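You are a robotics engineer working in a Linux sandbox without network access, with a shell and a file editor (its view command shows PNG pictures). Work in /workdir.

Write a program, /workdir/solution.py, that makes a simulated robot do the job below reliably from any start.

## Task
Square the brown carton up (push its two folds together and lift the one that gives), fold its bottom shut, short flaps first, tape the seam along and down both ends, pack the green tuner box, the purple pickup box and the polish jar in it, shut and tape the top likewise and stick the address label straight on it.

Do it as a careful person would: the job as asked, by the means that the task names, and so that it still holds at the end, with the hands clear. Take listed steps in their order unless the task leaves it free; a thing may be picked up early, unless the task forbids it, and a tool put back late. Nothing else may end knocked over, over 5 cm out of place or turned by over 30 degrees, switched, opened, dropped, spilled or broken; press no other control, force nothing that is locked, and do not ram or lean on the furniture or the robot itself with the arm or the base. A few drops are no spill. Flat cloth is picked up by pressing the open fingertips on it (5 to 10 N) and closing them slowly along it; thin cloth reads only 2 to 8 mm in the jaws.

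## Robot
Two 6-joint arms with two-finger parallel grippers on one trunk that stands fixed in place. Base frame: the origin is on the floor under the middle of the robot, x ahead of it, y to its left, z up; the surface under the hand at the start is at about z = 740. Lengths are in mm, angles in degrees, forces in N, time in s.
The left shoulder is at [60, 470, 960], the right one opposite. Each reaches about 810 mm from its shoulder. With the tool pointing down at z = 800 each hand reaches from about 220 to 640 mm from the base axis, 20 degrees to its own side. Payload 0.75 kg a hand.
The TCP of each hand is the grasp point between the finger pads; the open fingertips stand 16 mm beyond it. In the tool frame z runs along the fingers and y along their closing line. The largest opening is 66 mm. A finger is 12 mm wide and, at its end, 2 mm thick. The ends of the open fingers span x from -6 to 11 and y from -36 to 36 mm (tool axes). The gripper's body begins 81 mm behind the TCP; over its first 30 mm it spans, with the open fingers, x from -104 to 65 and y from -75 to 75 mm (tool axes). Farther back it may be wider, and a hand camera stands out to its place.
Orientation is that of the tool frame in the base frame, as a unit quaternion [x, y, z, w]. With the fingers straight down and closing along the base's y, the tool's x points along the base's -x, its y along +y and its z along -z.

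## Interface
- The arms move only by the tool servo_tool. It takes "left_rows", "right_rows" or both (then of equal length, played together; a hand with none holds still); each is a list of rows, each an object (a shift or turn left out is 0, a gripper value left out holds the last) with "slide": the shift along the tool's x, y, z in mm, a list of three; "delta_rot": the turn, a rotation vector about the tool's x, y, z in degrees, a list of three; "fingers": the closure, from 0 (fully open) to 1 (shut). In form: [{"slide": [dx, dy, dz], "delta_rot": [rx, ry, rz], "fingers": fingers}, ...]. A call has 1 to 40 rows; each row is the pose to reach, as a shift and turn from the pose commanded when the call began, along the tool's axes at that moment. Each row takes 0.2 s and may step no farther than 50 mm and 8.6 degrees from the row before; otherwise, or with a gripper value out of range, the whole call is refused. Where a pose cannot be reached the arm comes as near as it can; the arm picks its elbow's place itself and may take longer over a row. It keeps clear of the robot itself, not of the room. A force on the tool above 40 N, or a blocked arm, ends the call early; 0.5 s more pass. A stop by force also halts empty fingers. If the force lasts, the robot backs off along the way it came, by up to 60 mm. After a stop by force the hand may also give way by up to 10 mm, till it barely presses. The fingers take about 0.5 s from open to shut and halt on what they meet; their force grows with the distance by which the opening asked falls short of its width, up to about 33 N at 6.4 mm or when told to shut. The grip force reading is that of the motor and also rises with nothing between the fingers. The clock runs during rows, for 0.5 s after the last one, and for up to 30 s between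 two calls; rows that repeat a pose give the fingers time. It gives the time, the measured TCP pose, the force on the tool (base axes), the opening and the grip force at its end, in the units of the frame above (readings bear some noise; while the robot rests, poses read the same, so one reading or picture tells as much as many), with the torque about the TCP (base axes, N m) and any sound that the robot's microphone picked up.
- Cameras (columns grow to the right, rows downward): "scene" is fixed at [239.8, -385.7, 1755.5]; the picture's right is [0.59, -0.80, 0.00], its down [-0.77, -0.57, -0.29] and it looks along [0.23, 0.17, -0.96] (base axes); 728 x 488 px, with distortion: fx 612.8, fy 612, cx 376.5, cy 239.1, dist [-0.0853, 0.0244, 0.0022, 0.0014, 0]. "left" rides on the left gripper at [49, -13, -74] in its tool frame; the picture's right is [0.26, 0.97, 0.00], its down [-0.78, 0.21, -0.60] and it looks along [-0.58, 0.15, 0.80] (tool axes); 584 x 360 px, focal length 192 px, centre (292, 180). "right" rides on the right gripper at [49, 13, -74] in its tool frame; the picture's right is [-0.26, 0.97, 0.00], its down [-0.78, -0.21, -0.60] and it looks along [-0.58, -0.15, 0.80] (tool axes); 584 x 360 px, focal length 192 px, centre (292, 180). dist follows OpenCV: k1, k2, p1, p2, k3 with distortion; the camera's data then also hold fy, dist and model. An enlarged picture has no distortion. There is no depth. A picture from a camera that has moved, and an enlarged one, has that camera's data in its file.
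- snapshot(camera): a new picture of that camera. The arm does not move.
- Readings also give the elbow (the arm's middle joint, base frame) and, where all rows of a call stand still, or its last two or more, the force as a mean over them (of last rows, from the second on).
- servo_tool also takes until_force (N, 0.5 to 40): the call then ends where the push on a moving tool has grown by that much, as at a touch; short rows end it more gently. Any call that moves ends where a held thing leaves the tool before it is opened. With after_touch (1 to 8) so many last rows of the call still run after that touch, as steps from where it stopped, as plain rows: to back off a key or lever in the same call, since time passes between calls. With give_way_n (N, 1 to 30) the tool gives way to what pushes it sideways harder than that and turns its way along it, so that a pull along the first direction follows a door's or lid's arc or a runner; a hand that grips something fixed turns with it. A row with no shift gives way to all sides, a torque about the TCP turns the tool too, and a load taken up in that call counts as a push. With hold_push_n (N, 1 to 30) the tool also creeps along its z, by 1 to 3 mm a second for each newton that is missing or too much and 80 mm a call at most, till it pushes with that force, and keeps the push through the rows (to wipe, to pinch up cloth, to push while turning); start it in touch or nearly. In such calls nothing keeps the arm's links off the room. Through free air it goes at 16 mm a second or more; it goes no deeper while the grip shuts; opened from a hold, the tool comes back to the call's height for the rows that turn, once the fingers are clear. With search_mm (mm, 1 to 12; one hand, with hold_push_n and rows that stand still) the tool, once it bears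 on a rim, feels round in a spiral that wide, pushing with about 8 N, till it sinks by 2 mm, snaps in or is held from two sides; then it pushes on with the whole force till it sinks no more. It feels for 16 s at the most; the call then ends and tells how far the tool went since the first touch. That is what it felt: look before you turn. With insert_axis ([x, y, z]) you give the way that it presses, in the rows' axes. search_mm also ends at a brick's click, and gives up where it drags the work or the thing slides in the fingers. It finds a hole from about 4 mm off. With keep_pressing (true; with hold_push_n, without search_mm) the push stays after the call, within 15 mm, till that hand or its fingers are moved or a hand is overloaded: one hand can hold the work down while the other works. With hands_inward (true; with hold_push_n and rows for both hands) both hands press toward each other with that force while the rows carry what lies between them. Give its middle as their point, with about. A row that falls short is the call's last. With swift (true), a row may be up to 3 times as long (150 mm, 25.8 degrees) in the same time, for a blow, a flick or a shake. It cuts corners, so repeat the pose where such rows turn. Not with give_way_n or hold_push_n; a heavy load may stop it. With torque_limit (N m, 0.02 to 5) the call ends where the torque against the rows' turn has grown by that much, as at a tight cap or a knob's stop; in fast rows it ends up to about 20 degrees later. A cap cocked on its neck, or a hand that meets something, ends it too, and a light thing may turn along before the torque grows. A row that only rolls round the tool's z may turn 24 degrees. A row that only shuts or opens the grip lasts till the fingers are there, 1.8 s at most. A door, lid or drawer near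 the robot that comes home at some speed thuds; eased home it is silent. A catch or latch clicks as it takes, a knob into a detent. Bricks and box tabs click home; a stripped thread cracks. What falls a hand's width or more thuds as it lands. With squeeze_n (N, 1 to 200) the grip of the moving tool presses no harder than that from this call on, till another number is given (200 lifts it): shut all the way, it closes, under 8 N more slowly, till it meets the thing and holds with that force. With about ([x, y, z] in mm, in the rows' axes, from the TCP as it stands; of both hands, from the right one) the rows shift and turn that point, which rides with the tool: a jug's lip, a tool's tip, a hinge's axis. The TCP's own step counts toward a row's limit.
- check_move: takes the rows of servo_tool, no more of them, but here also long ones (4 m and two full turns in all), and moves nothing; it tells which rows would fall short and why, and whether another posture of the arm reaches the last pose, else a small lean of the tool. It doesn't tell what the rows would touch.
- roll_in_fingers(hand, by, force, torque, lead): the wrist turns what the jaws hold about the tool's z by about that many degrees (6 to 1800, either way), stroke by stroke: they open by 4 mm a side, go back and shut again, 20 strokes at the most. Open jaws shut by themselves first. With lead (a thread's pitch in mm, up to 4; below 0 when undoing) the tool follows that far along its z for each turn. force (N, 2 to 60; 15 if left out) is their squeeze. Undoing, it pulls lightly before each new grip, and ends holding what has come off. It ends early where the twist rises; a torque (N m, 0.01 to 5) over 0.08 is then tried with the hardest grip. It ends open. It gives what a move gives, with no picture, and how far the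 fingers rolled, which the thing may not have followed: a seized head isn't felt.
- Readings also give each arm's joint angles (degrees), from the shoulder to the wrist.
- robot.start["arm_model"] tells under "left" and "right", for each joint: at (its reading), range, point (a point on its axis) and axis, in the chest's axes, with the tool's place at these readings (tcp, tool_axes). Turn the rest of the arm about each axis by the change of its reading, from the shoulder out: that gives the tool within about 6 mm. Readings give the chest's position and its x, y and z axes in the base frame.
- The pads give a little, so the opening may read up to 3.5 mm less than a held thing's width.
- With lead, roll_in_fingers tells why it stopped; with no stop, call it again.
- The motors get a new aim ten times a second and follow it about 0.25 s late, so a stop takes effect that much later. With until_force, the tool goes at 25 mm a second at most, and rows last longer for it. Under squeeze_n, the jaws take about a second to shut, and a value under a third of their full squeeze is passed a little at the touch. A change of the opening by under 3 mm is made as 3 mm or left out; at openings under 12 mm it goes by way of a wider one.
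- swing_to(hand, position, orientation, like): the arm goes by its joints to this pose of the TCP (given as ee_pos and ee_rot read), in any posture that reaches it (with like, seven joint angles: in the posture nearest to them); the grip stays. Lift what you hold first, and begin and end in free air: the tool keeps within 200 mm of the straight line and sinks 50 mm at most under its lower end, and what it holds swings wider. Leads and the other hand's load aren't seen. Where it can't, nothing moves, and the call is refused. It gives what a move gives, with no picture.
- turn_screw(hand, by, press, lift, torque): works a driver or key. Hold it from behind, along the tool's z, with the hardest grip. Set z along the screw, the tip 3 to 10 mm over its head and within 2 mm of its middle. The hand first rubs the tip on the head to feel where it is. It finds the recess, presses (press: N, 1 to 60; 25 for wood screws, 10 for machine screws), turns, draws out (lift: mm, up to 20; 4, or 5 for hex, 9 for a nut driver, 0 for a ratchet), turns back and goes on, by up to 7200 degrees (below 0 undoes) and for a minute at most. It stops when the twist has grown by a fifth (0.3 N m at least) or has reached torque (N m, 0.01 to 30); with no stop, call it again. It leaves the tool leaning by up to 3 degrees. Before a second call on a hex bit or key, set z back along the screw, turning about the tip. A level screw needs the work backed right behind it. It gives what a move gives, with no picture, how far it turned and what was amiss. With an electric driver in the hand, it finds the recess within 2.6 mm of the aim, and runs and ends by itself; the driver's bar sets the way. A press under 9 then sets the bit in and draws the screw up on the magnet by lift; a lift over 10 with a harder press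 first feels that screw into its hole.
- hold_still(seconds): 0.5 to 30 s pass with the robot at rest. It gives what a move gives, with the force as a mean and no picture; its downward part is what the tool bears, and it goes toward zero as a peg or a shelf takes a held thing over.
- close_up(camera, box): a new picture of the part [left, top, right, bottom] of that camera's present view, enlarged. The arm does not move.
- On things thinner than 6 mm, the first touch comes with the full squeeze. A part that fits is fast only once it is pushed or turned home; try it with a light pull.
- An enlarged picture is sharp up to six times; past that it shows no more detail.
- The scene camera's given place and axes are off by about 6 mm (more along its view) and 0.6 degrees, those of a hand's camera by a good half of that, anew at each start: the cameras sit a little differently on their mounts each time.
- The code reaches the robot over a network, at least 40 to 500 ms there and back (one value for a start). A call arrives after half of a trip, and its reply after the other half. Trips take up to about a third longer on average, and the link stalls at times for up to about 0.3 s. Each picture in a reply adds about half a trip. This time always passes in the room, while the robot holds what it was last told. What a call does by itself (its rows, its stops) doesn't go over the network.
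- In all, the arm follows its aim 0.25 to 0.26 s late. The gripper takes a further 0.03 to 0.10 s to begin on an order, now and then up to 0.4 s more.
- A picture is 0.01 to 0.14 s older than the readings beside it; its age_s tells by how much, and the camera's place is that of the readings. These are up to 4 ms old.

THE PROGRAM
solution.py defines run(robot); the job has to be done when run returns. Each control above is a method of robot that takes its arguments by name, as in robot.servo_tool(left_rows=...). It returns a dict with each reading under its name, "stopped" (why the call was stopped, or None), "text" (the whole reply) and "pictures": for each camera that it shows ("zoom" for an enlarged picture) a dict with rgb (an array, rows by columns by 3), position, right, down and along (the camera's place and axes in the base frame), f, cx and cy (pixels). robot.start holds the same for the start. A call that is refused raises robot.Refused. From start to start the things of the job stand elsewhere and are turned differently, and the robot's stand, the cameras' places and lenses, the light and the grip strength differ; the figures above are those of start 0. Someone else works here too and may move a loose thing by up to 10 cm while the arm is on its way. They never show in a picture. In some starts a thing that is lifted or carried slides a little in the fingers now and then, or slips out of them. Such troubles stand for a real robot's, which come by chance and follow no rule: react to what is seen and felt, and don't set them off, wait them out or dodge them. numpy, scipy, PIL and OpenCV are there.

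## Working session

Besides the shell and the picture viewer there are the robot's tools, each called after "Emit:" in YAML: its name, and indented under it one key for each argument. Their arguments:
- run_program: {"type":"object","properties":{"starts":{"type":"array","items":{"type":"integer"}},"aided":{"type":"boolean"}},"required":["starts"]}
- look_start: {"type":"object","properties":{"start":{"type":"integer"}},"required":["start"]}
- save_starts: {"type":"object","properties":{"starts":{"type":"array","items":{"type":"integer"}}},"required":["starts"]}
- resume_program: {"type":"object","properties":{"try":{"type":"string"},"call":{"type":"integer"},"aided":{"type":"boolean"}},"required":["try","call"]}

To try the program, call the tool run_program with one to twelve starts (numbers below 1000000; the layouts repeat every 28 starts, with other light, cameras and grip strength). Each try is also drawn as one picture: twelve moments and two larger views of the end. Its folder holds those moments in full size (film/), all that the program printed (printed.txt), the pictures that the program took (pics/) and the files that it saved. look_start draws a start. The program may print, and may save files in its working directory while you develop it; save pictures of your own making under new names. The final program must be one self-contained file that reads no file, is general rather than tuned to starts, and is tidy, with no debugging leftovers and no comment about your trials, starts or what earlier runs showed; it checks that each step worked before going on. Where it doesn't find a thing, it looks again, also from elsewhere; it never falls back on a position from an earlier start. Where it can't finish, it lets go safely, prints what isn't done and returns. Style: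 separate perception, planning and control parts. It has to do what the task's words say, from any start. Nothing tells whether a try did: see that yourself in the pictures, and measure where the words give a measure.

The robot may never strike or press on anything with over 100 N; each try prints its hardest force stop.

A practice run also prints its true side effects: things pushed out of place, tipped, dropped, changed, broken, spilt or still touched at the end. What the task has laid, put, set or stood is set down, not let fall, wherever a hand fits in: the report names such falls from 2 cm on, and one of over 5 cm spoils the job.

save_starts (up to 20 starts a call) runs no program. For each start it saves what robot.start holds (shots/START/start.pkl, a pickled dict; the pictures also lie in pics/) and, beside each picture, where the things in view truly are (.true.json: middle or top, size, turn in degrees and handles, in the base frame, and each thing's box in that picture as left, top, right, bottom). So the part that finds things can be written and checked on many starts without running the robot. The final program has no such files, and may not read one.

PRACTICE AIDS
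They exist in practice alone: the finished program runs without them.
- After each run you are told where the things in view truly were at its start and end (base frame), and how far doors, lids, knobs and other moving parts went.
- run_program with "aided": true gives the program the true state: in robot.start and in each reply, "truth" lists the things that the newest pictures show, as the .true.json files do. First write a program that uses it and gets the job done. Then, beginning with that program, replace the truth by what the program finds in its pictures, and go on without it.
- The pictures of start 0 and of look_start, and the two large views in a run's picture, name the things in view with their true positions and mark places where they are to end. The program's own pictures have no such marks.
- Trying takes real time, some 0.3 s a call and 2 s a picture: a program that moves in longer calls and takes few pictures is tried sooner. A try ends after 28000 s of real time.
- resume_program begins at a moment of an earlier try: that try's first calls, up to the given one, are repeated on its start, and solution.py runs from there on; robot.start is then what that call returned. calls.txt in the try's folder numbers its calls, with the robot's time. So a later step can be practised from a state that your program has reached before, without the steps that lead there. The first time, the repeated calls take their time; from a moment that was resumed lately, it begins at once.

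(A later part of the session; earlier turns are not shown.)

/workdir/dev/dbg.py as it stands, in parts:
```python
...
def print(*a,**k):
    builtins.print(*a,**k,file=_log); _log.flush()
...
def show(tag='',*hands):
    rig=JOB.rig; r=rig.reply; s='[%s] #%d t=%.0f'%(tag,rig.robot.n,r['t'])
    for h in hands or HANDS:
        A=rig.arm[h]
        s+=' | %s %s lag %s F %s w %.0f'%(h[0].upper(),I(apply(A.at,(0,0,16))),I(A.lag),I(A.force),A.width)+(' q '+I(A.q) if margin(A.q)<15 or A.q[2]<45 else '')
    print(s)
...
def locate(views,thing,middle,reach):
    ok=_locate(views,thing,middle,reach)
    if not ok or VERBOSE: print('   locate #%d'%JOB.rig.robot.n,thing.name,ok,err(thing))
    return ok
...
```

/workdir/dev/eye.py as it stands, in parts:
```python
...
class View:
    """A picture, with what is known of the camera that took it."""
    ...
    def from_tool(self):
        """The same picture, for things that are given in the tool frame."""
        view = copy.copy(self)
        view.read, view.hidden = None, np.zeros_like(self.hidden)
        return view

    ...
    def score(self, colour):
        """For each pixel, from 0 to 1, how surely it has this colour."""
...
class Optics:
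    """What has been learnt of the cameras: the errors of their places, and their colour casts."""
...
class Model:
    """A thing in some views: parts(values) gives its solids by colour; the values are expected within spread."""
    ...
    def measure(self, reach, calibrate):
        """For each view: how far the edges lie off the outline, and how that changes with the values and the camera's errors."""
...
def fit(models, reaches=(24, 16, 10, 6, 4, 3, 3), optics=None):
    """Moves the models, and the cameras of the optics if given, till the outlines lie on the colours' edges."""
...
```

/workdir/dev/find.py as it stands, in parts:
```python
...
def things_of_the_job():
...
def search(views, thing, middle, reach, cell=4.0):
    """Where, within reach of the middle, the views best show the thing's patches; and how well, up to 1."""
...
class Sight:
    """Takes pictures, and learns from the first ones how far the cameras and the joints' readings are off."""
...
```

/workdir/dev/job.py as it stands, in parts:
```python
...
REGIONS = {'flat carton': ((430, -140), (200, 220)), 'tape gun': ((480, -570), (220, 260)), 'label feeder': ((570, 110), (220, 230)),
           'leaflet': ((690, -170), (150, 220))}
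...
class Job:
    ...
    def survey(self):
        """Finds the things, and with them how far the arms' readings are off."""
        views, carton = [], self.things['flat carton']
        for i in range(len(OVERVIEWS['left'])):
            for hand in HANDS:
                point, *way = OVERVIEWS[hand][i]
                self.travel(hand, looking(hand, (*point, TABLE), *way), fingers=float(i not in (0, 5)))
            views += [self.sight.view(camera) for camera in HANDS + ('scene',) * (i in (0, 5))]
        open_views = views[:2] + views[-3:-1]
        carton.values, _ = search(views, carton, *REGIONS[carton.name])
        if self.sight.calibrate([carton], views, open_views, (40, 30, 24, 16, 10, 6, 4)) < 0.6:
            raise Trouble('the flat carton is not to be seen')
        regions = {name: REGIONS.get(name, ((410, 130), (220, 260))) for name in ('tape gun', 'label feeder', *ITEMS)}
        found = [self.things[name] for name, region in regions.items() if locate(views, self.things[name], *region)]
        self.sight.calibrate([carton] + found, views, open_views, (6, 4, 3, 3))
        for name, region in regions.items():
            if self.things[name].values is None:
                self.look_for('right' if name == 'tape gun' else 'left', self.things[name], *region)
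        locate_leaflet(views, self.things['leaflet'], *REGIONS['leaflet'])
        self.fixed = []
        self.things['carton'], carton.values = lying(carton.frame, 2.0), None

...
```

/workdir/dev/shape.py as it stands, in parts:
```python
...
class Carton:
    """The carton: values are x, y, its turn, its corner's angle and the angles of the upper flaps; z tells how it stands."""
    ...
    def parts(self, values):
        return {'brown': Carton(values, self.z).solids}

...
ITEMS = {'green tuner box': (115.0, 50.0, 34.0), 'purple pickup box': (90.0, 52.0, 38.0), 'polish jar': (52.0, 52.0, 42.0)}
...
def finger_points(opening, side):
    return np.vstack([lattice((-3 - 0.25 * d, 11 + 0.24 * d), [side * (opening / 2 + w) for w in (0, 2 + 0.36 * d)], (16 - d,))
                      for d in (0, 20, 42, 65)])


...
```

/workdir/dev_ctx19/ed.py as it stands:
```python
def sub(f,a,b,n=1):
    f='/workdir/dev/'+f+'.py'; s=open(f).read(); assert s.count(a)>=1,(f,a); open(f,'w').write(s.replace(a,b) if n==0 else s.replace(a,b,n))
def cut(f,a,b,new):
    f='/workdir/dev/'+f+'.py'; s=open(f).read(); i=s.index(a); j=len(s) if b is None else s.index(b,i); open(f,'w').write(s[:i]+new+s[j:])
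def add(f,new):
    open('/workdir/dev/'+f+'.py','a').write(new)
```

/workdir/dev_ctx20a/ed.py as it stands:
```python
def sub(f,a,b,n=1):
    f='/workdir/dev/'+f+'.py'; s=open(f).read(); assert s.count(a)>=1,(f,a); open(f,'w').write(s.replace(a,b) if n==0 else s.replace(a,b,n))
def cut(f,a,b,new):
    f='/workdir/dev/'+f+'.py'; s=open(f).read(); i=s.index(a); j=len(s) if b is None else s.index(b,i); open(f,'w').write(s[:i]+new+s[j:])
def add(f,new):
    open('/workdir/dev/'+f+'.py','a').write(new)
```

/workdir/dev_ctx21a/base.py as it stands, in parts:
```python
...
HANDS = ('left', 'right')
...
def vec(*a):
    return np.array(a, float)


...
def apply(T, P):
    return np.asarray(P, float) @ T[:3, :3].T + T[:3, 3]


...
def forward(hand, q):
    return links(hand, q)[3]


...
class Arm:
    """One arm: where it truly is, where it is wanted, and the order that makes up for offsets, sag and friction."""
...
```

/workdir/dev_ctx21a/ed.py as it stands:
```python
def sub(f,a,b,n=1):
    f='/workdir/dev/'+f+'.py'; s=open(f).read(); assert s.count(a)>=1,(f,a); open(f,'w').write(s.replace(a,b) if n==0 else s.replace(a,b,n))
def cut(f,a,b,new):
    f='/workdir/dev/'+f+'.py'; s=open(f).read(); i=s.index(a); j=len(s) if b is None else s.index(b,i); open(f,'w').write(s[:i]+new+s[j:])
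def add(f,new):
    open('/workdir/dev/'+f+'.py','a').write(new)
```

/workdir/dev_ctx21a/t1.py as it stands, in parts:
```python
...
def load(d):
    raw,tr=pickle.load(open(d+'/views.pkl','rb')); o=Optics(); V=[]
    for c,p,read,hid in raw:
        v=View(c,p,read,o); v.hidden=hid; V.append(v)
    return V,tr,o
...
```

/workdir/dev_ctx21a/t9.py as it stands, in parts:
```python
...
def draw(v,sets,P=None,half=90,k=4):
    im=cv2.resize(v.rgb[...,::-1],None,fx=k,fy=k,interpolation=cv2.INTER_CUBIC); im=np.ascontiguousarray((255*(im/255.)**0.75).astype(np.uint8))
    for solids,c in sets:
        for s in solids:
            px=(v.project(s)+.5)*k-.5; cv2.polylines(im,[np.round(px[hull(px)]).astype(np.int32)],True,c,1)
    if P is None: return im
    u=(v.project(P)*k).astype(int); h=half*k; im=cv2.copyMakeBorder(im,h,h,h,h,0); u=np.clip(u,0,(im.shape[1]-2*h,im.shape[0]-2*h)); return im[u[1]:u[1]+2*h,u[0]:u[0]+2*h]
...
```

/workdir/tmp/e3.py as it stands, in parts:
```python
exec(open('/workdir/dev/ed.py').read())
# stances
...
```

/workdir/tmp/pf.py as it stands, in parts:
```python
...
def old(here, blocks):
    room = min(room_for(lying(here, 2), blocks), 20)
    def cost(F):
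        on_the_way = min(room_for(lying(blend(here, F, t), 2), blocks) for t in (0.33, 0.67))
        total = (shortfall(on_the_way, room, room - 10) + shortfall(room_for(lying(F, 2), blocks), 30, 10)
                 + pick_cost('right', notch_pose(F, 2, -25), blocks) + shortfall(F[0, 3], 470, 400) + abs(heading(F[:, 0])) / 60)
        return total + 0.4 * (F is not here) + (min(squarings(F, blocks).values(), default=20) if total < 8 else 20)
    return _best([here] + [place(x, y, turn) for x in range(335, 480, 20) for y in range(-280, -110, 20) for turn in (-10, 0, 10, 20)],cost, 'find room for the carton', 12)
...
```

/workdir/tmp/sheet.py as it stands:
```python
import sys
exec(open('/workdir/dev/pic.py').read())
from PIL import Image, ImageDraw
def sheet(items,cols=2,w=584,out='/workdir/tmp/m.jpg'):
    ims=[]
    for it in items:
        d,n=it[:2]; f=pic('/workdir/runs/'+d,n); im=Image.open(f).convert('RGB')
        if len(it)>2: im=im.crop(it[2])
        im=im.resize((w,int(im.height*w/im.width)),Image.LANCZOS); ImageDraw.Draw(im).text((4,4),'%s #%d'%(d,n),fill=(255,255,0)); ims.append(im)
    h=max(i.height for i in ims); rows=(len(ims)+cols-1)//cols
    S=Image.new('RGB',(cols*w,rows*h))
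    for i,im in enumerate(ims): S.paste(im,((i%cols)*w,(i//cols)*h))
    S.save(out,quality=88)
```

```bash
cd /workdir; python3 - <<'E'
exec(open('/workdir/tmp/sheet.py').read())
import glob
from PIL import Image
fs=['runs/103_start50/pics/227_left.png','runs/103_start50/pics/228_right.png','runs/103_start50/pics/229_scene.png','runs/103_start50/pics/236_scene.png']
ims=[Image.open(f).convert('RGB') for f in fs]
S=Image.new('RGB',(1456,360+488))
S.paste(ims[0],(0,0)); S.paste(ims[1],(728,0)); S.paste(ims[2],(0,360)); S.paste(ims[3],(728,360)); S.save('tmp/m.jpg',quality=92)
E
sed -n 1,229p dev/find.py | sed -n 105,229p
```

```text
        fit([model], (20, 14, 9, 6, 4, 3))
    model = max(models, key=lambda m: m.seen)
    leaflet.values = model.values if model.seen > 40 else None


def shown_area(views, thing):
    """How much of a thing's outline, in mm², the views show to have its colour, less what they show not to."""
    total = 0.0
    for view in views:
        scale = np.linalg.norm(view.pose()[:3, 3] - thing.frame[:3, 3]) / view.f[0]
        for colour, solids in thing.parts(thing.values).items():
            total += scale ** 2 * (2 * view.score(colour) - 1)[(view.cover(solids) > 0) & (view.hidden == 0)].sum()
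    return total


def locate_fallen(views, box):
    """Finds on which of its faces a box has come to lie, and where."""
    flat, middle, found = ITEMS[box.name], box.values[:2], [(-np.inf, (box.size,), box.values)]
    for stance in ((flat,), ((flat[0], flat[2], flat[1]),), (flat, True)):
        box.lay(*stance)
        if locate(views, box, middle, 60):
            found.append((shown_area(views, box), stance, box.values))
    _, stance, box.values = max(found, key=lambda f: f[0])
    box.lay(*stance)


def search_carton(views, guess, reach, turn):
    """The guess, shifted and turned so that it lies on brown in all the views."""
    shifts = lattice(*[np.arange(-reach, reach + 1, 12.0)] * 2, (0,))
    found = []
    for angle in np.arange(-turn, turn + 1, 7.0):
        carton = Carton(guess.values + np.eye(8)[2] * angle, guess.z)
        points = np.vstack([[0.8 * p + 0.2 * s.mean(0) for p in s[[0, 3, 5, 6]]] for s in carton.solids])
        match = 0
        for view in views:
            px = view.project(points + shifts[:, None])
            match = match + np.where(sample(view.hidden, px, 1) > 0, 0.7, sample(view.score('brown'), px)).mean(1)
        for i in np.argsort(-match)[:3]:
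            found.append(Carton(carton.values + np.append(shifts[i], np.zeros(5)), guess.z))
    return max(found, key=lambda c: shown_area(views, c))


def fit_carton(views, guess, flaps=3.0):
    """The carton that best matches the views, near a guess whose flaps' angles are known that well; and how well it does."""
    lying = guess.z == Carton.LYING
    model = Model(guess.parts, guess.values, [25, 25, 10, 15 if lying else 4 if guess.z == Carton.BOTTOM_UP else 1, *np.broadcast_to(flaps, 4)], views)
    fit([model], (20, 14, 9, 6, 4, 3, 3))
    return Carton(model.values, guess.z), model.agreement if model.seen > 40 else 0.0


def fit_gun(views, hand, grasp):
    """How the hand, at this pose, holds the tape gun; and how well the views agree with that."""
    def gun_frame(v):
        return hand @ pose(v[:3], from_rotvec(v[3:])) @ inv(grasp)

    def parts(v):
        return {'red': [apply(gun_frame(v), HANDLE)], 'brown': [apply(gun_frame(v), s) for s in (ROLL, STRIP, ON_ROLLER)]}

    models = [Model(parts, (0, 0, 0, 0, swing, 0), (6, 4, 6, 2, 8, 2), views) for swing in (0, -7, 7)]
    for model in models:
        fit([model], (9, 6, 4, 3, 3))
    model = max(models, key=lambda m: m.seen)
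    return inv(gun_frame(model.values)) @ hand, model.agreement if model.seen > 15 else 0.0


def fit_label(views, F):
    """The label's shift and turn from a frame, and how well the views agree with that."""
    model = Model(lambda v: {'white': [apply(F @ pose(v[:3], from_rotvec(v[3:])), cuboid(LABEL))]}, np.zeros(6), (10, 10, 3, 3, 3, 10), views)
    fit([model], (20, 14, 9, 6, 4, 3))
    return model.values, model.agreement if model.seen > 15 else 0.0


def tape_shown(views, points, across, normal):
    """For some points on a face of the carton: how much warmer in colour than the card beside them they look at best; nan if unseen."""
    shown = np.full(len(points), np.nan)
    for view in views:
        px = view.project(points[:, None] + np.outer((-8, -3, 3, 8, -58, -48, 48, 58), across))
        warmth = sample(view.tones, px) @ (1, -1, 0)
        more = np.minimum(warmth[:, :2].mean(1), warmth[:, 2:4].mean(1)) - np.median(warmth[:, 4:], axis=1)
        facing = unit(view.pose()[:3, 3] - points.mean(0)) @ normal > 0.3
        shown = np.fmax(shown, np.where(facing & ~sample(view.hidden, px, 1).any(1), more, np.nan))
    return shown


def tape_is_whole(views, carton):
    """Whether the views show no bare card on the seam, nor below its ends."""
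    U, end = carton.seam, LENGTH / 2 + CARD
    faces = [(lattice(np.linspace(-110, 110, 12), (0,), (SURFACE,)), Z)] + [(lattice((k * end,), (0,), (-10, -18, -26, -34)), k * X) for k in (1, -1)]
    return not any((tape_shown(views, apply(U, points), U[:3, 1], U[:3, :3] @ normal) < 0.1).any() for points, normal in faces)


class Sight:
    """Takes pictures, and learns from the first ones how far the cameras and the joints' readings are off."""

    def __init__(self, rig):
        self.rig, self.optics = rig, Optics()

    def view(self, camera):
        rig, solids = self.rig, []
        picture = rig.robot.snapshot(camera=camera)['pictures'][camera]
        view = View(camera, picture, rig.arm[camera].read if camera in HANDS else None, self.optics)
        for hand, arm in rig.arm.items():
            solids += [column(hand).corners]
            if hand == camera:
                solids += [apply(arm.at, np.vstack([finger_points(arm.width, k), lattice((-26, 28), [k * (arm.width / 2 + w) for w in (0, 40)], (-36, -64))]))
                           for k in (-1, 1)]
            else:
                solids += [b.corners for b in arm_blocks(hand, arm.q)]
        view.hide_robot(solids)
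        if camera in HANDS:
            view.hidden[300:] = 1
        return view

    def calibrate(self, things, views, open_views, reaches):
        """Fits the things' places, the cameras' errors and the joints' offsets together."""
        fingers = Model(fingertip_parts, (), (), [v.from_tool() for v in open_views])
        fit([fingers], (12, 12, 8, 8, 6, 4), self.optics)
        models = [Model(t.parts, t.values, (200, 200, 40), views) for t in things]
        fit([fingers] + models, reaches, self.optics)
        for thing, model in zip(things, models):
            thing.values = model.values
        for hand, arm in self.rig.arm.items():
            arm.want = arm.want - arm.offset + self.optics.error[hand][:6]
            arm.offset = self.optics.error[hand][:6].copy()
        return models[0].agreement
```

View /workdir/tmp/m.jpg

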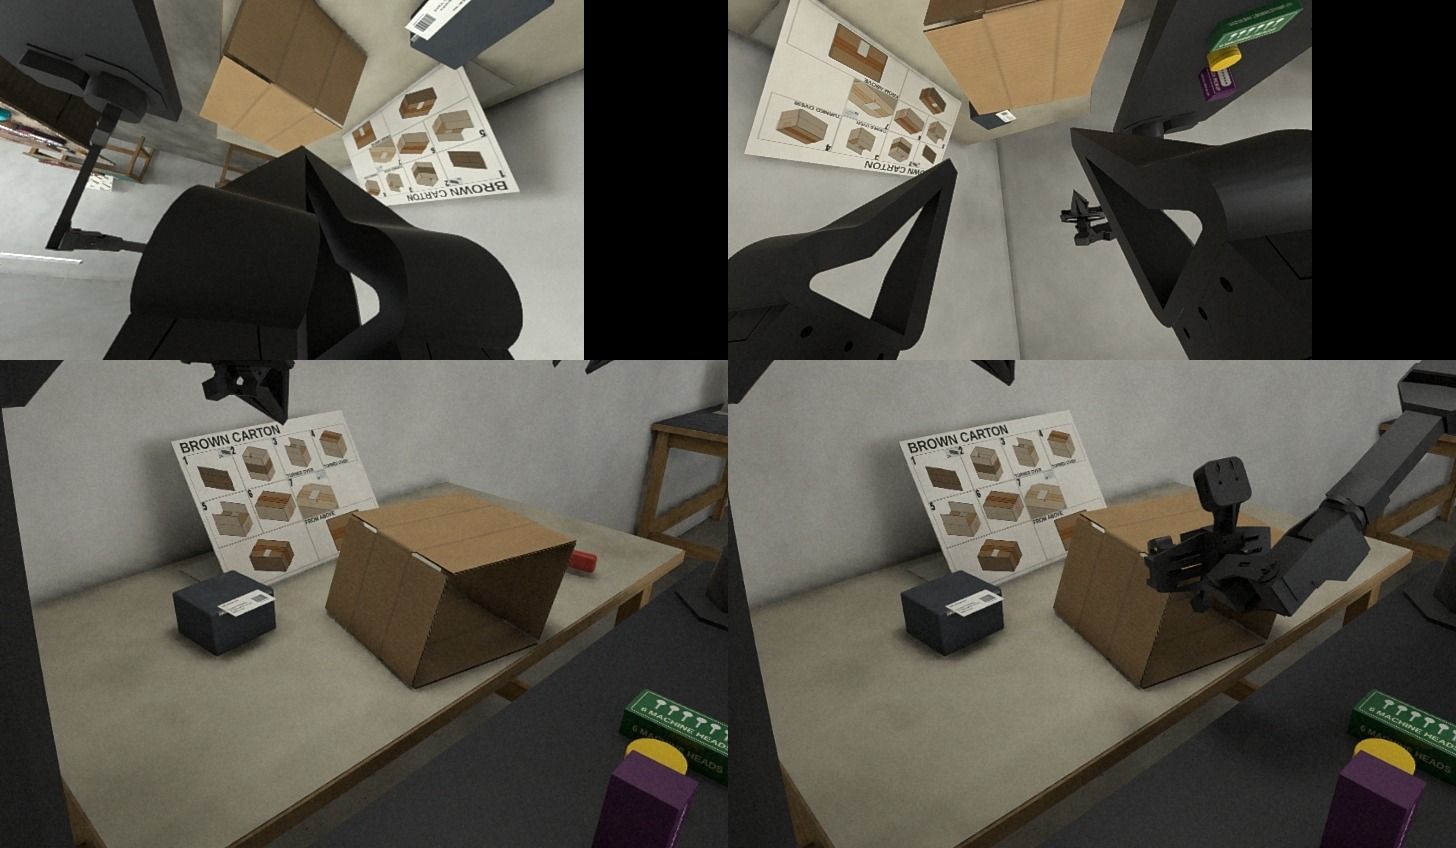

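```bash
cd /workdir; cat dev/pic.py; cat > tmp/ov.py <<'E'
import json
d='/workdir/runs/103_start50'
sts=[]
with open(d+'/states.pkl','rb') as f:
    try:
        while True: sts.append(pickle.load(f))
    except EOFError: pass
st=sts[-1]; op=Optics(); op.__dict__.update(st['optics'])
mv=[]
with open(d+'/moves.pkl','rb') as f:
    try:
        while True: mv.append(pickle.load(f))
    except EOFError: pass
m={x['h']:x for x in mv if x['n']<=158}
from PIL import Image
def view(name,cam):
    p=json.load(open(d+'/pics/'+name+'.json')); p['rgb']=np.array(Image.open(d+'/pics/'+name+'.png').convert('RGB'))
    return View(cam,p,m[cam]['read'] if cam in m else None,op)
print(json.load(open(d+'/pics/236_scene.json')))
c=Carton((456,-204,-13,73,1,1,-1,0))
T=forward('right',m['right']['q'])
fing=[apply(T,finger_points(46,k)) for k in(-1,1)]
ims=[]
for n,cam in (('236_scene','scene'),('234_left','left'),('235_right','right')):
    v=view(n,cam)
    ims.append(draw(v,[(c.solids,(0,255,0)),(fing,(0,0,255))],T[:3,3]-(0,0,40),90 if cam!='right' else 90,3))
cv2.imwrite('/workdir/tmp/m.jpg',np.hstack(ims))
print(op.error)
E
python3 dev/t9.py "$(cat tmp/ov.py)"
```

```text
import glob,re,os
def pic(d,n):
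    """the picture file of call n"""
    calls=[l.split() for l in open(d+'/calls.txt').read().split('\n') if l[:1].isdigit()]
    shots=[int(c[0]) for c in calls if c[-1] in('snapshot','close_up')]
    fs=[f for f in sorted(glob.glob(d+'/pics/*.png')) if not os.path.basename(f).startswith('000')]
    return fs[shots.index(n)-len(shots)]
{'position': [-105.0, 458.8, 1247.1], 'right': [-0.6867, -0.7269, 0.0], 'down': [-0.33, 0.3117, -0.891], 'along': [0.6477, -0.6119, -0.4539], 'f': 598.2, 'cx': 376.5, 'cy': 239.1, 'fy': 597.4, 'dist': [-0.0853, 0.0244, 0.0022, 0.0014, 0], 'model': 'radial', 'age_s': 0.104}
{'left': array([ 1., -0., -0., -1., -1., -0., -3., -3.,  4.,  0., -0., -0.]), 'scene': array([ 2.,  3.,  1., -1.,  1.,  0.]), 'right': array([ 1.,  0.,  0.,  1., -1.,  1.,  4., -3., -3., -0.,  0.,  0.])}
```

View /workdir/tmp/m.jpg

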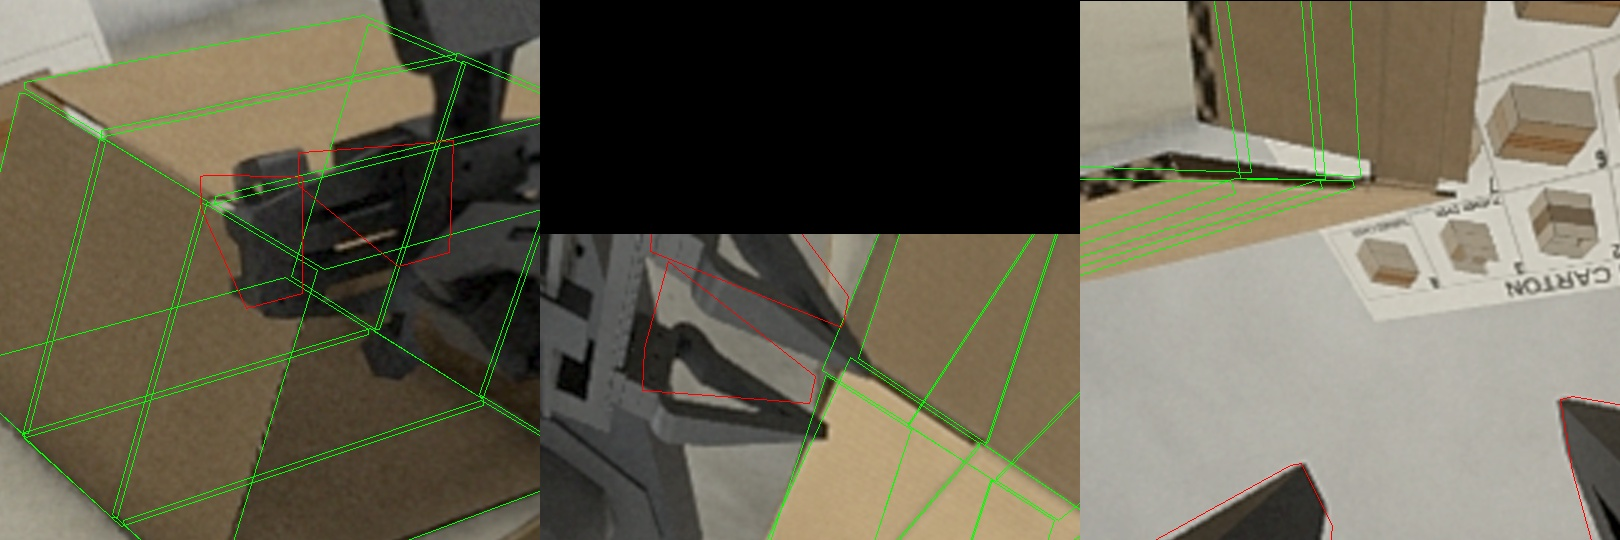

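```bash
cd /workdir; cat > tmp/ld.py <<'E'
import json,glob
from PIL import Image
def pk(f):
    o=[]
    with open(f,'rb') as h:
        try:
            while True: o.append(pickle.load(h))
        except EOFError: return o
def load(d,upto=10**9):
    d='/workdir/runs/'+d; sts=pk(d+'/states.pkl'); mv=pk(d+'/moves.pkl'); op=Optics(); op.__dict__.update(copy.deepcopy(sts[0]['optics']))
    calls=[l.split() for l in open(d+'/calls.txt').read().split('\n') if l[:1].isdigit()]
    shots=[int(c[0]) for c in calls if c[-1] in('snapshot','close_up')]
    fs=[f for f in sorted(glob.glob(d+'/pics/*.png')) if not os.path.basename(f).startswith('000')]
    V={}
    class R: pass
    for n,f in zip(shots[-len(fs):],fs):
        if n>upto: break
        cam=os.path.basename(f)[4:-4]
        if cam not in('left','right','scene'): continue
        p=json.load(open(f[:-4]+'.json')); p['rgb']=np.array(Image.open(f).convert('RGB'))
        rig=R(); rig.arm={}
        for h in HANDS:
            m=[x for x in mv if x['h']==h and x['n']<n][-1]; a=Arm(h); a.read=m['read']; a.offset=m['q']-m['read']; a.width=m['w']; rig.arm[h]=a
        rig.robot=R(); rig.robot.snapshot=lambda camera,p=p:{'pictures':{camera:p}}
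        s=Sight(rig); s.optics=op; V[n]=s.view(cam)
    return V,op,sts
E
python3 dev/t9.py "
exec(open('ld.py').read())
V,op,sts=load('097_start22',30)
st=sts[0]; c=Carton(*st['things']['carton']); T=things_of_the_job()
print(st['things'], {k:(v['centre'],v.get('yaw')) for k,v in st['truth'].items()})
ims=[]
for n,v in V.items():
    m=Model(c.parts,c.values,[1]*8,[v]); r=list(m.measure(4,False)); print(n,v.camera,'%.2f'%m.agreement,m.seen,v.read)
    sets=[(c.solids,(0,255,0))]
    for k in ('tape gun','label feeder',*ITEMS):
        T[k].values=st['things'][k][0]; sets+=[(s,(255,255,0)) for s in T[k].parts(T[k].values).values()]
    if v.camera=='right': ims.append(draw(v,sets,k=1))
cv2.imwrite('m.jpg',np.vstack([np.hstack(ims[:3]),np.hstack(ims[3:6])]))
"
```

```text
Traceback (most recent call last):
  File "/workdir/dev/t9.py", line 39, in <module>
    exec(sys.argv[1])
    ~~~~^^^^^^^^^^^^^
  File "<string>", line 5, in <module>
KeyError: 'centre'
```

View /workdir/tmp/m.jpg

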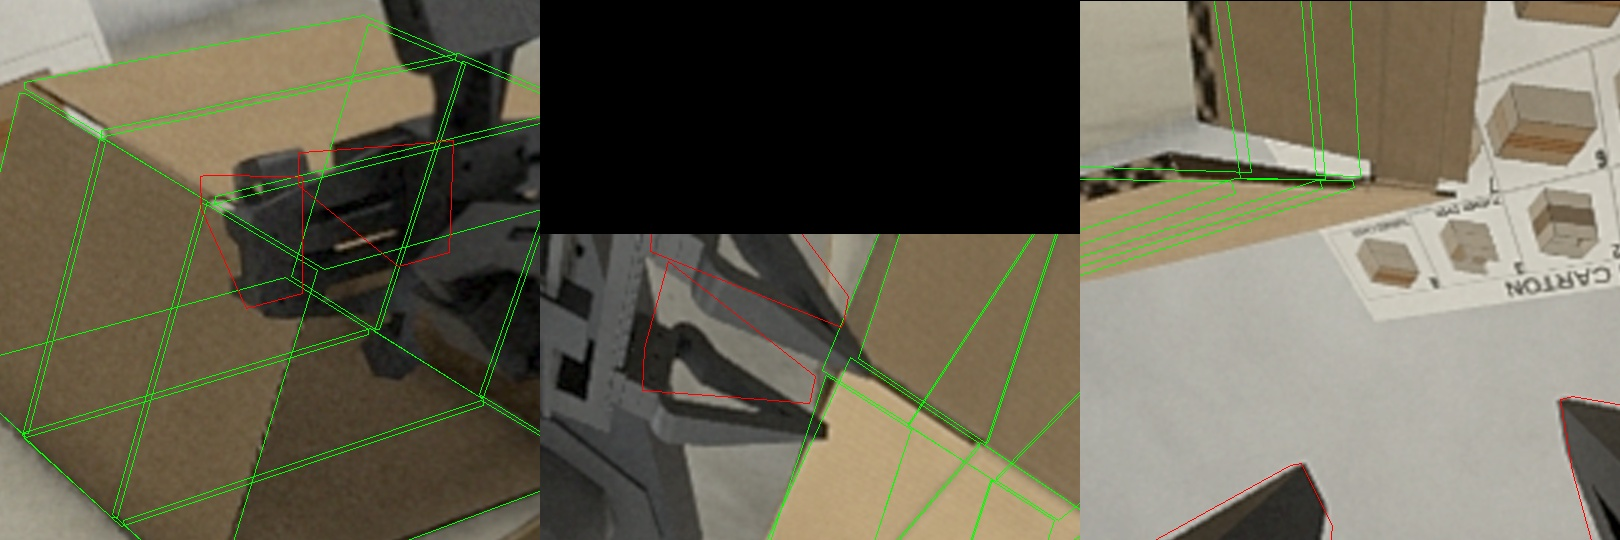

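```bash
cd /workdir; cat > tmp/a1.py <<'E'
exec(open('ld.py').read())
V,op,sts=load('097_start22',30)
st=sts[0]; c=Carton(*st['things']['carton']); T=things_of_the_job()
print(st['things'], {k:(v.get('centre'),v.get('yaw')) for k,v in st['truth'].items() if 'centre' in v})
ims=[]
for n,v in V.items():
    m=Model(c.parts,c.values,[1]*8,[v]); r=list(m.measure(4,False)); print(n,v.camera,'%.2f'%m.agreement,m.seen,v.read)
    sets=[(c.solids,(0,255,0))]
    for k in ('tape gun','label feeder',*ITEMS):
        T[k].values=st['things'][k][0]; sets+=[(s,(255,255,0)) for s in T[k].parts(T[k].values).values()]
    if v.camera=='right': ims.append(draw(v,sets,k=1))
cv2.imwrite('m.jpg',np.vstack([np.hstack(ims[:3]),np.hstack(ims[3:6])]))
E
python3 dev/t9.py "$(cat tmp/a1.py)"
```

```text
{'flat carton': (None, 740.0), 'tape gun': (array([ 542., -531.,    9.]), 740.0), 'label feeder': (array([671.,  44.,   4.]), 740.0), 'leaflet': (array([ 776., -233.,    3.]), 740.0), 'green tuner box': (array([454., 130., 171.]), 740.0), 'purple pickup box': (array([413.,  18.,  16.]), 740.0), 'polish jar': (array([441., 256.,   3.]), 740.0), 'carton': (array([ 497., -172.,  -26.,    2.,    0.,    0.,    0.,    0.]), 740.0)} {'green tuner box': ([454.0, 132.0, 757.0], -8.0), 'purple pickup box': ([413.0, 21.0, 759.0], -163.0), 'polish jar': ([437.0, 255.0, 761.0], -67.0), 'address label': ([611.0, 44.0, 815.0], -86.0), 'back bottom': ([343.0, -282.0, 752.0], None), 'front bottom': ([415.0, -128.0, 742.0], None), 'left bottom': ([433.0, -98.0, 749.0], None), 'back wall': ([427.0, -322.0, 752.0], None), 'left wall': ([515.0, -136.0, 749.0], None), 'back top': ([512.0, -362.0, 752.0], None), 'front top': ([585.0, -208.0, 742.0], None), 'left top': ([596.0, -175.0, 749.0], None), 'red tape gun': ([514.0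, -539.0, 769.0], 9.0), 'right bottom': ([331.0, -315.0, 745.0], None), 'label feeder': ([670.0, 49.0, 777.0], -86.0), 'brown carton': ([500.0, -168.0, 742.0], -115.0), 'right wall': ([412.0, -354.0, 745.0], None)}
5 left 0.90 124 [ 44. -10.  91.  -4.  83.  14.]
6 right 0.42 84 [ 46. -31. 105.  -9.  86.  26.]
7 scene 0.98 209 None
10 left 0.97 168 [ 46.   8.  69.  16.  74. -29.]
11 right 0.30 33 [ -29.   -8.  103.   35.   94. -104.]
14 left 0.87 118 [67.  1. 97. -5. 42. 67.]
15 right 0.02 4 [ 84.  -3.  99. -33.  93.  81.]
18 left 0.99 125 [  29.   25.   59.   37.   78. -110.]
19 right 0.22 32 [ 40.  -5.  85.  -8.  90. -60.]
23 left 0.97 134 [ 50.  -5. 117.  43.  22. 154.]
24 right 0.00 0 [-35. -36. 140.  46.  83.  44.]
27 left 0.99 122 [ 55.   9.  78.   7.  65. 112.]
28 right 0.30 44 [-20. -29. 108.   3.  85. -10.]
29 scene 0.98 238 None
30 scene 0.98 239 None
```

View /workdir/tmp/m.jpg

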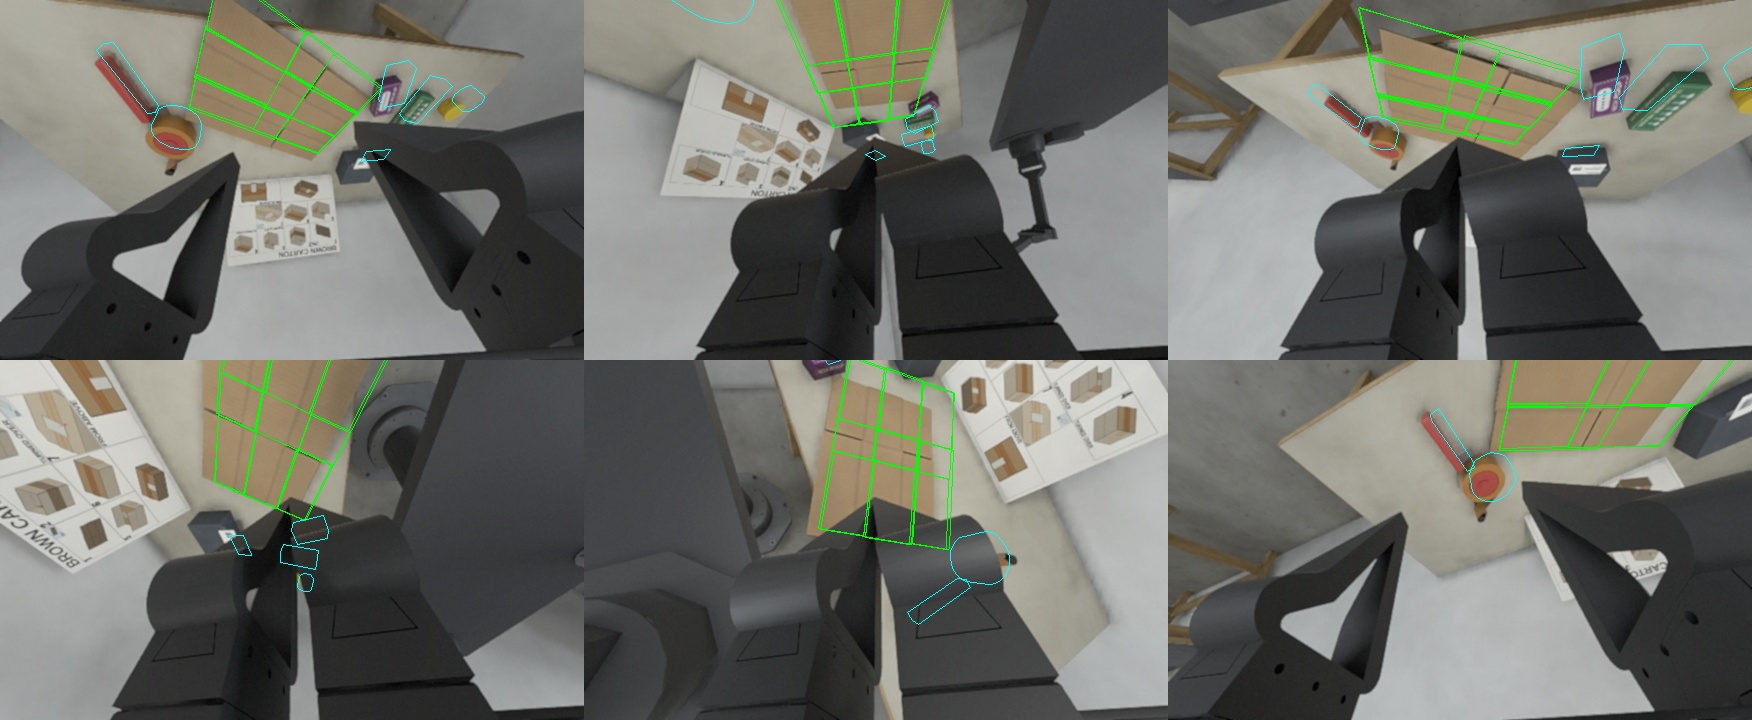

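```bash
cd /workdir; cat > tmp/a2.py <<'E'
exec(open('ld.py').read())
np.set_printoptions(precision=1)
V,op,sts=load('097_start22',29)
print(op.cast, op.error)
R=[v for v in V.values() if v.camera=='right']
ims=[np.hstack([(255*v.score('brown')*(1-0.6*v.hidden)).astype(np.uint8) for v in R[i:i+3]]) for i in (0,3)]
cv2.imwrite('m.jpg',np.vstack(ims))
views=list(V.values()); c=things_of_the_job()['flat carton']
for seed in ((0,0,0),(0,6,0),(0,-6,0),(6,0,0),(-6,0,0)):
    for k in op.error: op.error[k][:]=0
    op.error['right'][3:6]=seed
    c.values=vec(497,-172,-26)
    fingers = Model(fingertip_parts, (), (), [v.from_tool() for v in views[:2]+views[-3:-1]])
    fit([fingers], (12, 12, 8, 8, 6, 4), op)
    m=Model(c.parts,c.values,(200,200,40),views)
    for r in (40, 30, 24, 16, 10, 6, 4):
        fit([fingers,m],(r,),op)
        if seed==(0,0,0): print(r,op.error['right'])
    print(seed,m.values,'%.2f'%m.agreement,op.error['right'],op.error['left'])
E
time python3 dev/t9.py "$(cat tmp/a2.py)"
```

```text
{'left': array([ 0. , -0.1], dtype=float32), 'right': array([ 0. , -0.1], dtype=float32), 'scene': array([ 0. , -0.1], dtype=float32)} {'left': array([ 1. , -0.4,  0. , -0.7, -1. , -0.4, -0.9,  2.6,  3.7, -0.3, -0.1,  0.1]), 'scene': array([ 0. , -0.8,  7.8,  0.1, -0.1,  0.7]), 'right': array([-0.1,  0. , -0.1,  1.8, -0.2,  0.5, -2.4,  0.3, -3.6, -0.1, -0. , -0.1])}
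40 [-1.2 -0.3 -0.3  5.4  0.4 -1.7 -1.6  0.4 -1.2 -0.1 -0.  -0. ]
30 [-1.6 -0.3 -0.3  5.8  0.6 -2.2 -2.   0.6 -2.4 -0.1 -0.  -0. ]
24 [-1.8 -0.3 -0.3  5.8  0.6 -2.3 -2.1  0.7 -3.  -0.1 -0.  -0. ]
16 [-2.1 -0.3 -0.3  5.9  0.6 -2.5 -2.2  0.7 -3.9 -0.1  0.   0. ]
10 [-2.3 -0.4 -0.3  5.9  0.7 -2.7 -2.5  0.1 -4.2 -0.2  0.   0.1]
6 [-2.5 -0.4 -0.3  5.9  0.7 -2.7 -2.6 -0.2 -4.2 -0.3  0.   0.1]
4 [-2.5 -0.4 -0.3  5.9  0.8 -2.8 -2.7 -0.3 -4.2 -0.3  0.   0.2]
(0, 0, 0) [ 500.  -168.6  -25.8] 0.95 [-2.5 -0.4 -0.3  5.9  0.8 -2.8 -2.7 -0.3 -4.2 -0.3  0.   0.2] [ 0.7 -0.7  0.3 -0.7 -1.  -0.5  0.3  0.8  4.8 -0.3 -0.1 -0. ]
(0, 6, 0) [ 500.  -168.6  -25.8] 0.95 [-2.5 -0.4 -0.3  5.9  0.8 -2.8 -2.7 -0.3 -4.2 -0.3  0.   0.2] [ 0.7 -0.7  0.3 -0.7 -1.  -0.5  0.3  0.8  4.8 -0.3 -0.1 -0. ]
(0, -6, 0) [ 500.  -168.6  -25.8] 0.95 [-2.5 -0.4 -0.3  5.9  0.8 -2.8 -2.7 -0.3 -4.2 -0.3  0.   0.2] [ 0.7 -0.7  0.3 -0.7 -1.  -0.5  0.3  0.8  4.8 -0.3 -0.1 -0. ]
(6, 0, 0) [ 500.  -168.6  -25.8] 0.95 [-2.5 -0.4 -0.3  5.9  0.8 -2.8 -2.7 -0.3 -4.2 -0.3  0.   0.2] [ 0.7 -0.7  0.3 -0.7 -1.  -0.5  0.3  0.8  4.8 -0.3 -0.1 -0. ]
(-6, 0, 0) [ 500.  -168.6  -25.8] 0.95 [-2.5 -0.4 -0.3  5.9  0.8 -2.8 -2.7 -0.3 -4.2 -0.3  0.   0.2] [ 0.7 -0.7  0.3 -0.7 -1.  -0.5  0.3  0.8  4.8 -0.3 -0.1 -0. ]
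real	0m3.802s
user	0m6.714s
sys	0m0.087s
```

View /workdir/tmp/m.jpg

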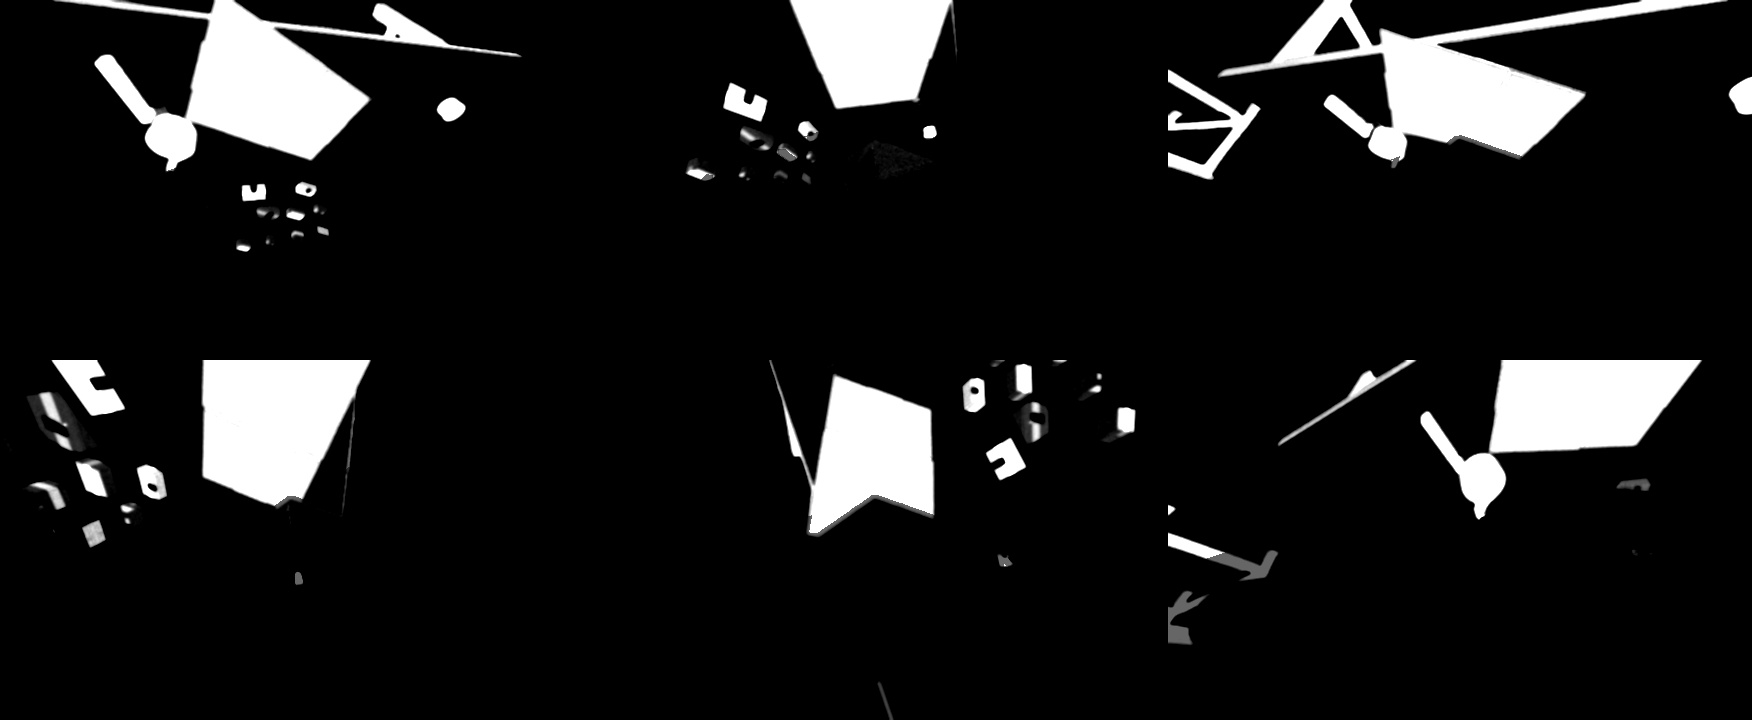

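```bash
cd /workdir; python3 - <<'E'
exec(open('/workdir/dev/ed.py').read())
sub('find','''    def calibrate(self, things, views, open_views, reaches):
        """Fits the things' places, the cameras' errors and the joints' offsets together."""
        fingers = Model(fingertip_parts, (), (), [v.from_tool() for v in open_views])
        fit([fingers], (12, 12, 8, 8, 6, 4), self.optics)
        models = [Model(t.parts, t.values, (200, 200, 40), views) for t in things]
        fit([fingers] + models, reaches, self.optics)
''','''    def find_mounts(self, open_views):
        """Fits the places of the hands' cameras to the open fingertips that they show."""
        self.fingers = Model(fingertip_parts, (), (), [v.from_tool() for v in open_views])
        fit([self.fingers], (12, 12, 8, 8, 6, 4), self.optics)

    def calibrate(self, things, views, reaches):
        """Fits the things' places, the cameras' errors and the joints' offsets together; tells how well the first thing then fits."""
        models = [Model(t.parts, t.values, (200, 200, 40), views) for t in things]
        fit([self.fingers] + models, reaches, self.optics)
''')
sub('find','''        self.rig, self.optics = rig, Optics()''','''        self.rig, self.optics, self.fingers = rig, Optics(), None''')
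sub('job','''        open_views = views[:2] + views[-3:-1]
''','''        self.sight.find_mounts(views[:2] + views[-3:-1])
''')
sub('job','views, open_views, (40, 30','views, (40, 30')
sub('job','views, open_views, (6, 4, 3, 3))','views, (6, 4, 3, 3))')
E
./all.sh >/dev/null; cat > tmp/a3.py <<'E'
exec(open('ld.py').read())
np.set_printoptions(precision=1)
import sys
for d in sys.argv[2:]:
    V,op,sts=load(d,29); old=copy.deepcopy(op.error); st=sts[0]
    views=list(V.values()); T=things_of_the_job(); c=T['flat carton']
    def agree():
        o=[]
        for cam in ('left','right','scene'):
            m=Model(c.parts,c.values,[1]*3,[v for v in views if v.camera==cam]); list(m.measure(4,False)); o.append('%.2f'%m.agreement)
        return ' '.join(o)
    c.values=st['things']['carton'][0][:3].copy(); a0=agree(); v0=c.values.copy()
    for k in op.error: op.error[k][:]=0
    class R: pass
    rig=R(); rig.arm={}; s=Sight(rig); s.optics=op
    s.find_mounts(views[:2]+views[-3:-1]); c.values,_=search(views,c,*REGIONS[c.name]); vs=c.values.copy()
    s.calibrate([c],views,(40,30,24,16,10,6,4)); a1=agree()
    regions = {name: REGIONS.get(name, ((410, 130), (220, 260))) for name in ('tape gun', 'label feeder', *ITEMS)}
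    found=[T[n] for n,r in regions.items() if locate(views,T[n],*r)]
    s.calibrate([c]+found,views,(6,4,3,3))
    t=st['truth'].get('brown carton'); tv=vec(*t['centre'][:2],t['yaw']+90) if t else 0
    print(d[4:],'|',a0,'>',agree(),'| err',v0-tv,c.values-tv,len(found),'| dL',op.error['left'][:6]-old['left'][:6],'dR',op.error['right'][:6]-old['right'][:6], '| max %.1f'%max(abs(op.error[h][:6]).max() for h in HANDS))
E
cd runs; L=$(ls -d 099_* 097_*); cd ..; time python3 dev/t9.py "$(cat tmp/a3.py)" $L
```

```text
start17 | 0.99 0.97 0.98 > 0.99 0.98 0.98 | err [-3.9  1.5 -0.4] [-3.8  1.2 -0.4] 5 | dL [-0.1  0.3 -0.3  0.1  0.1 -0.2] dR [-0.  -0.   0.1  0.  -0.1 -0.2] | max 2.1
start21 | 0.96 0.98 0.82 > 0.97 0.98 0.81 | err [ 0.2  1.4 -0.3] [ 0.5  1.6 -0.3] 5 | dL [-0.   0.1 -0.1  0.   0.  -0. ] dR [ 0.  -0.  -0.  -0.  -0.   0.1] | max 3.9
start22 | 0.95 0.20 0.98 > 0.95 0.95 0.98 | err [-2.9 -4.5 -1.1] [-0.3 -1.  -0.8] 5 | dL [-0.3 -0.3  0.3 -0.1 -0.  -0.1] dR [-2.5 -0.1 -0.2  4.1  0.8 -3.5] | max 5.9
start23 | 1.00 0.98 0.97 > 1.00 0.98 0.97 | err [ 1.7 -3.5 -0.9] [ 1.5 -3.2 -0.8] 5 | dL [ 0.  -0.   0.  -0.   0.   0.1] dR [ 0.1  0.  -0.  -0.  -0.  -0. ] | max 3.4
start24 | 0.94 0.93 0.71 > 0.93 0.94 0.71 | err [3.9 3.6 0.6] [4.2 4.3 0.6] 5 | dL [-0.   0.1 -0.1 -0.   0.  -0.2] dR [ 0.1 -0.2 -0.   0.   0.1  0. ] | max 4.2
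start25 | 0.99 0.98 0.92 > 0.99 0.97 0.92 | err [-2.2 -3.4 -0.7] [-2.  -3.7 -0.8] 5 | dL [ 0.   0.1 -0.1 -0.   0.  -0.1] dR [-0.1  0.   0.1 -0.  -0.1 -0.2] | max 3.1
start26 | 1.00 0.99 0.99 > 0.98 0.99 0.99 | err [-2.4 -1.8 -0.5] [-2.7 -1.  -0.5] 5 | dL [-0.   0.3 -0.2  0.1  0.1 -0.2] dR [ 0.1  0.1  0.1  0.  -0.1  0.1] | max 4.7Traceback (most recent call last):
  File "/workdir/dev/t9.py", line 39, in <module>
    exec(sys.argv[1])
    ~~~~^^^^^^^^^^^^^
  File "<string>", line 19, in <module>
  File "<string>", line 2677, in locate
AttributeError: 'NoneType' object has no attribute 'rig'

real	0m19.898s
user	0m27.352s
sys	0m0.276s
```

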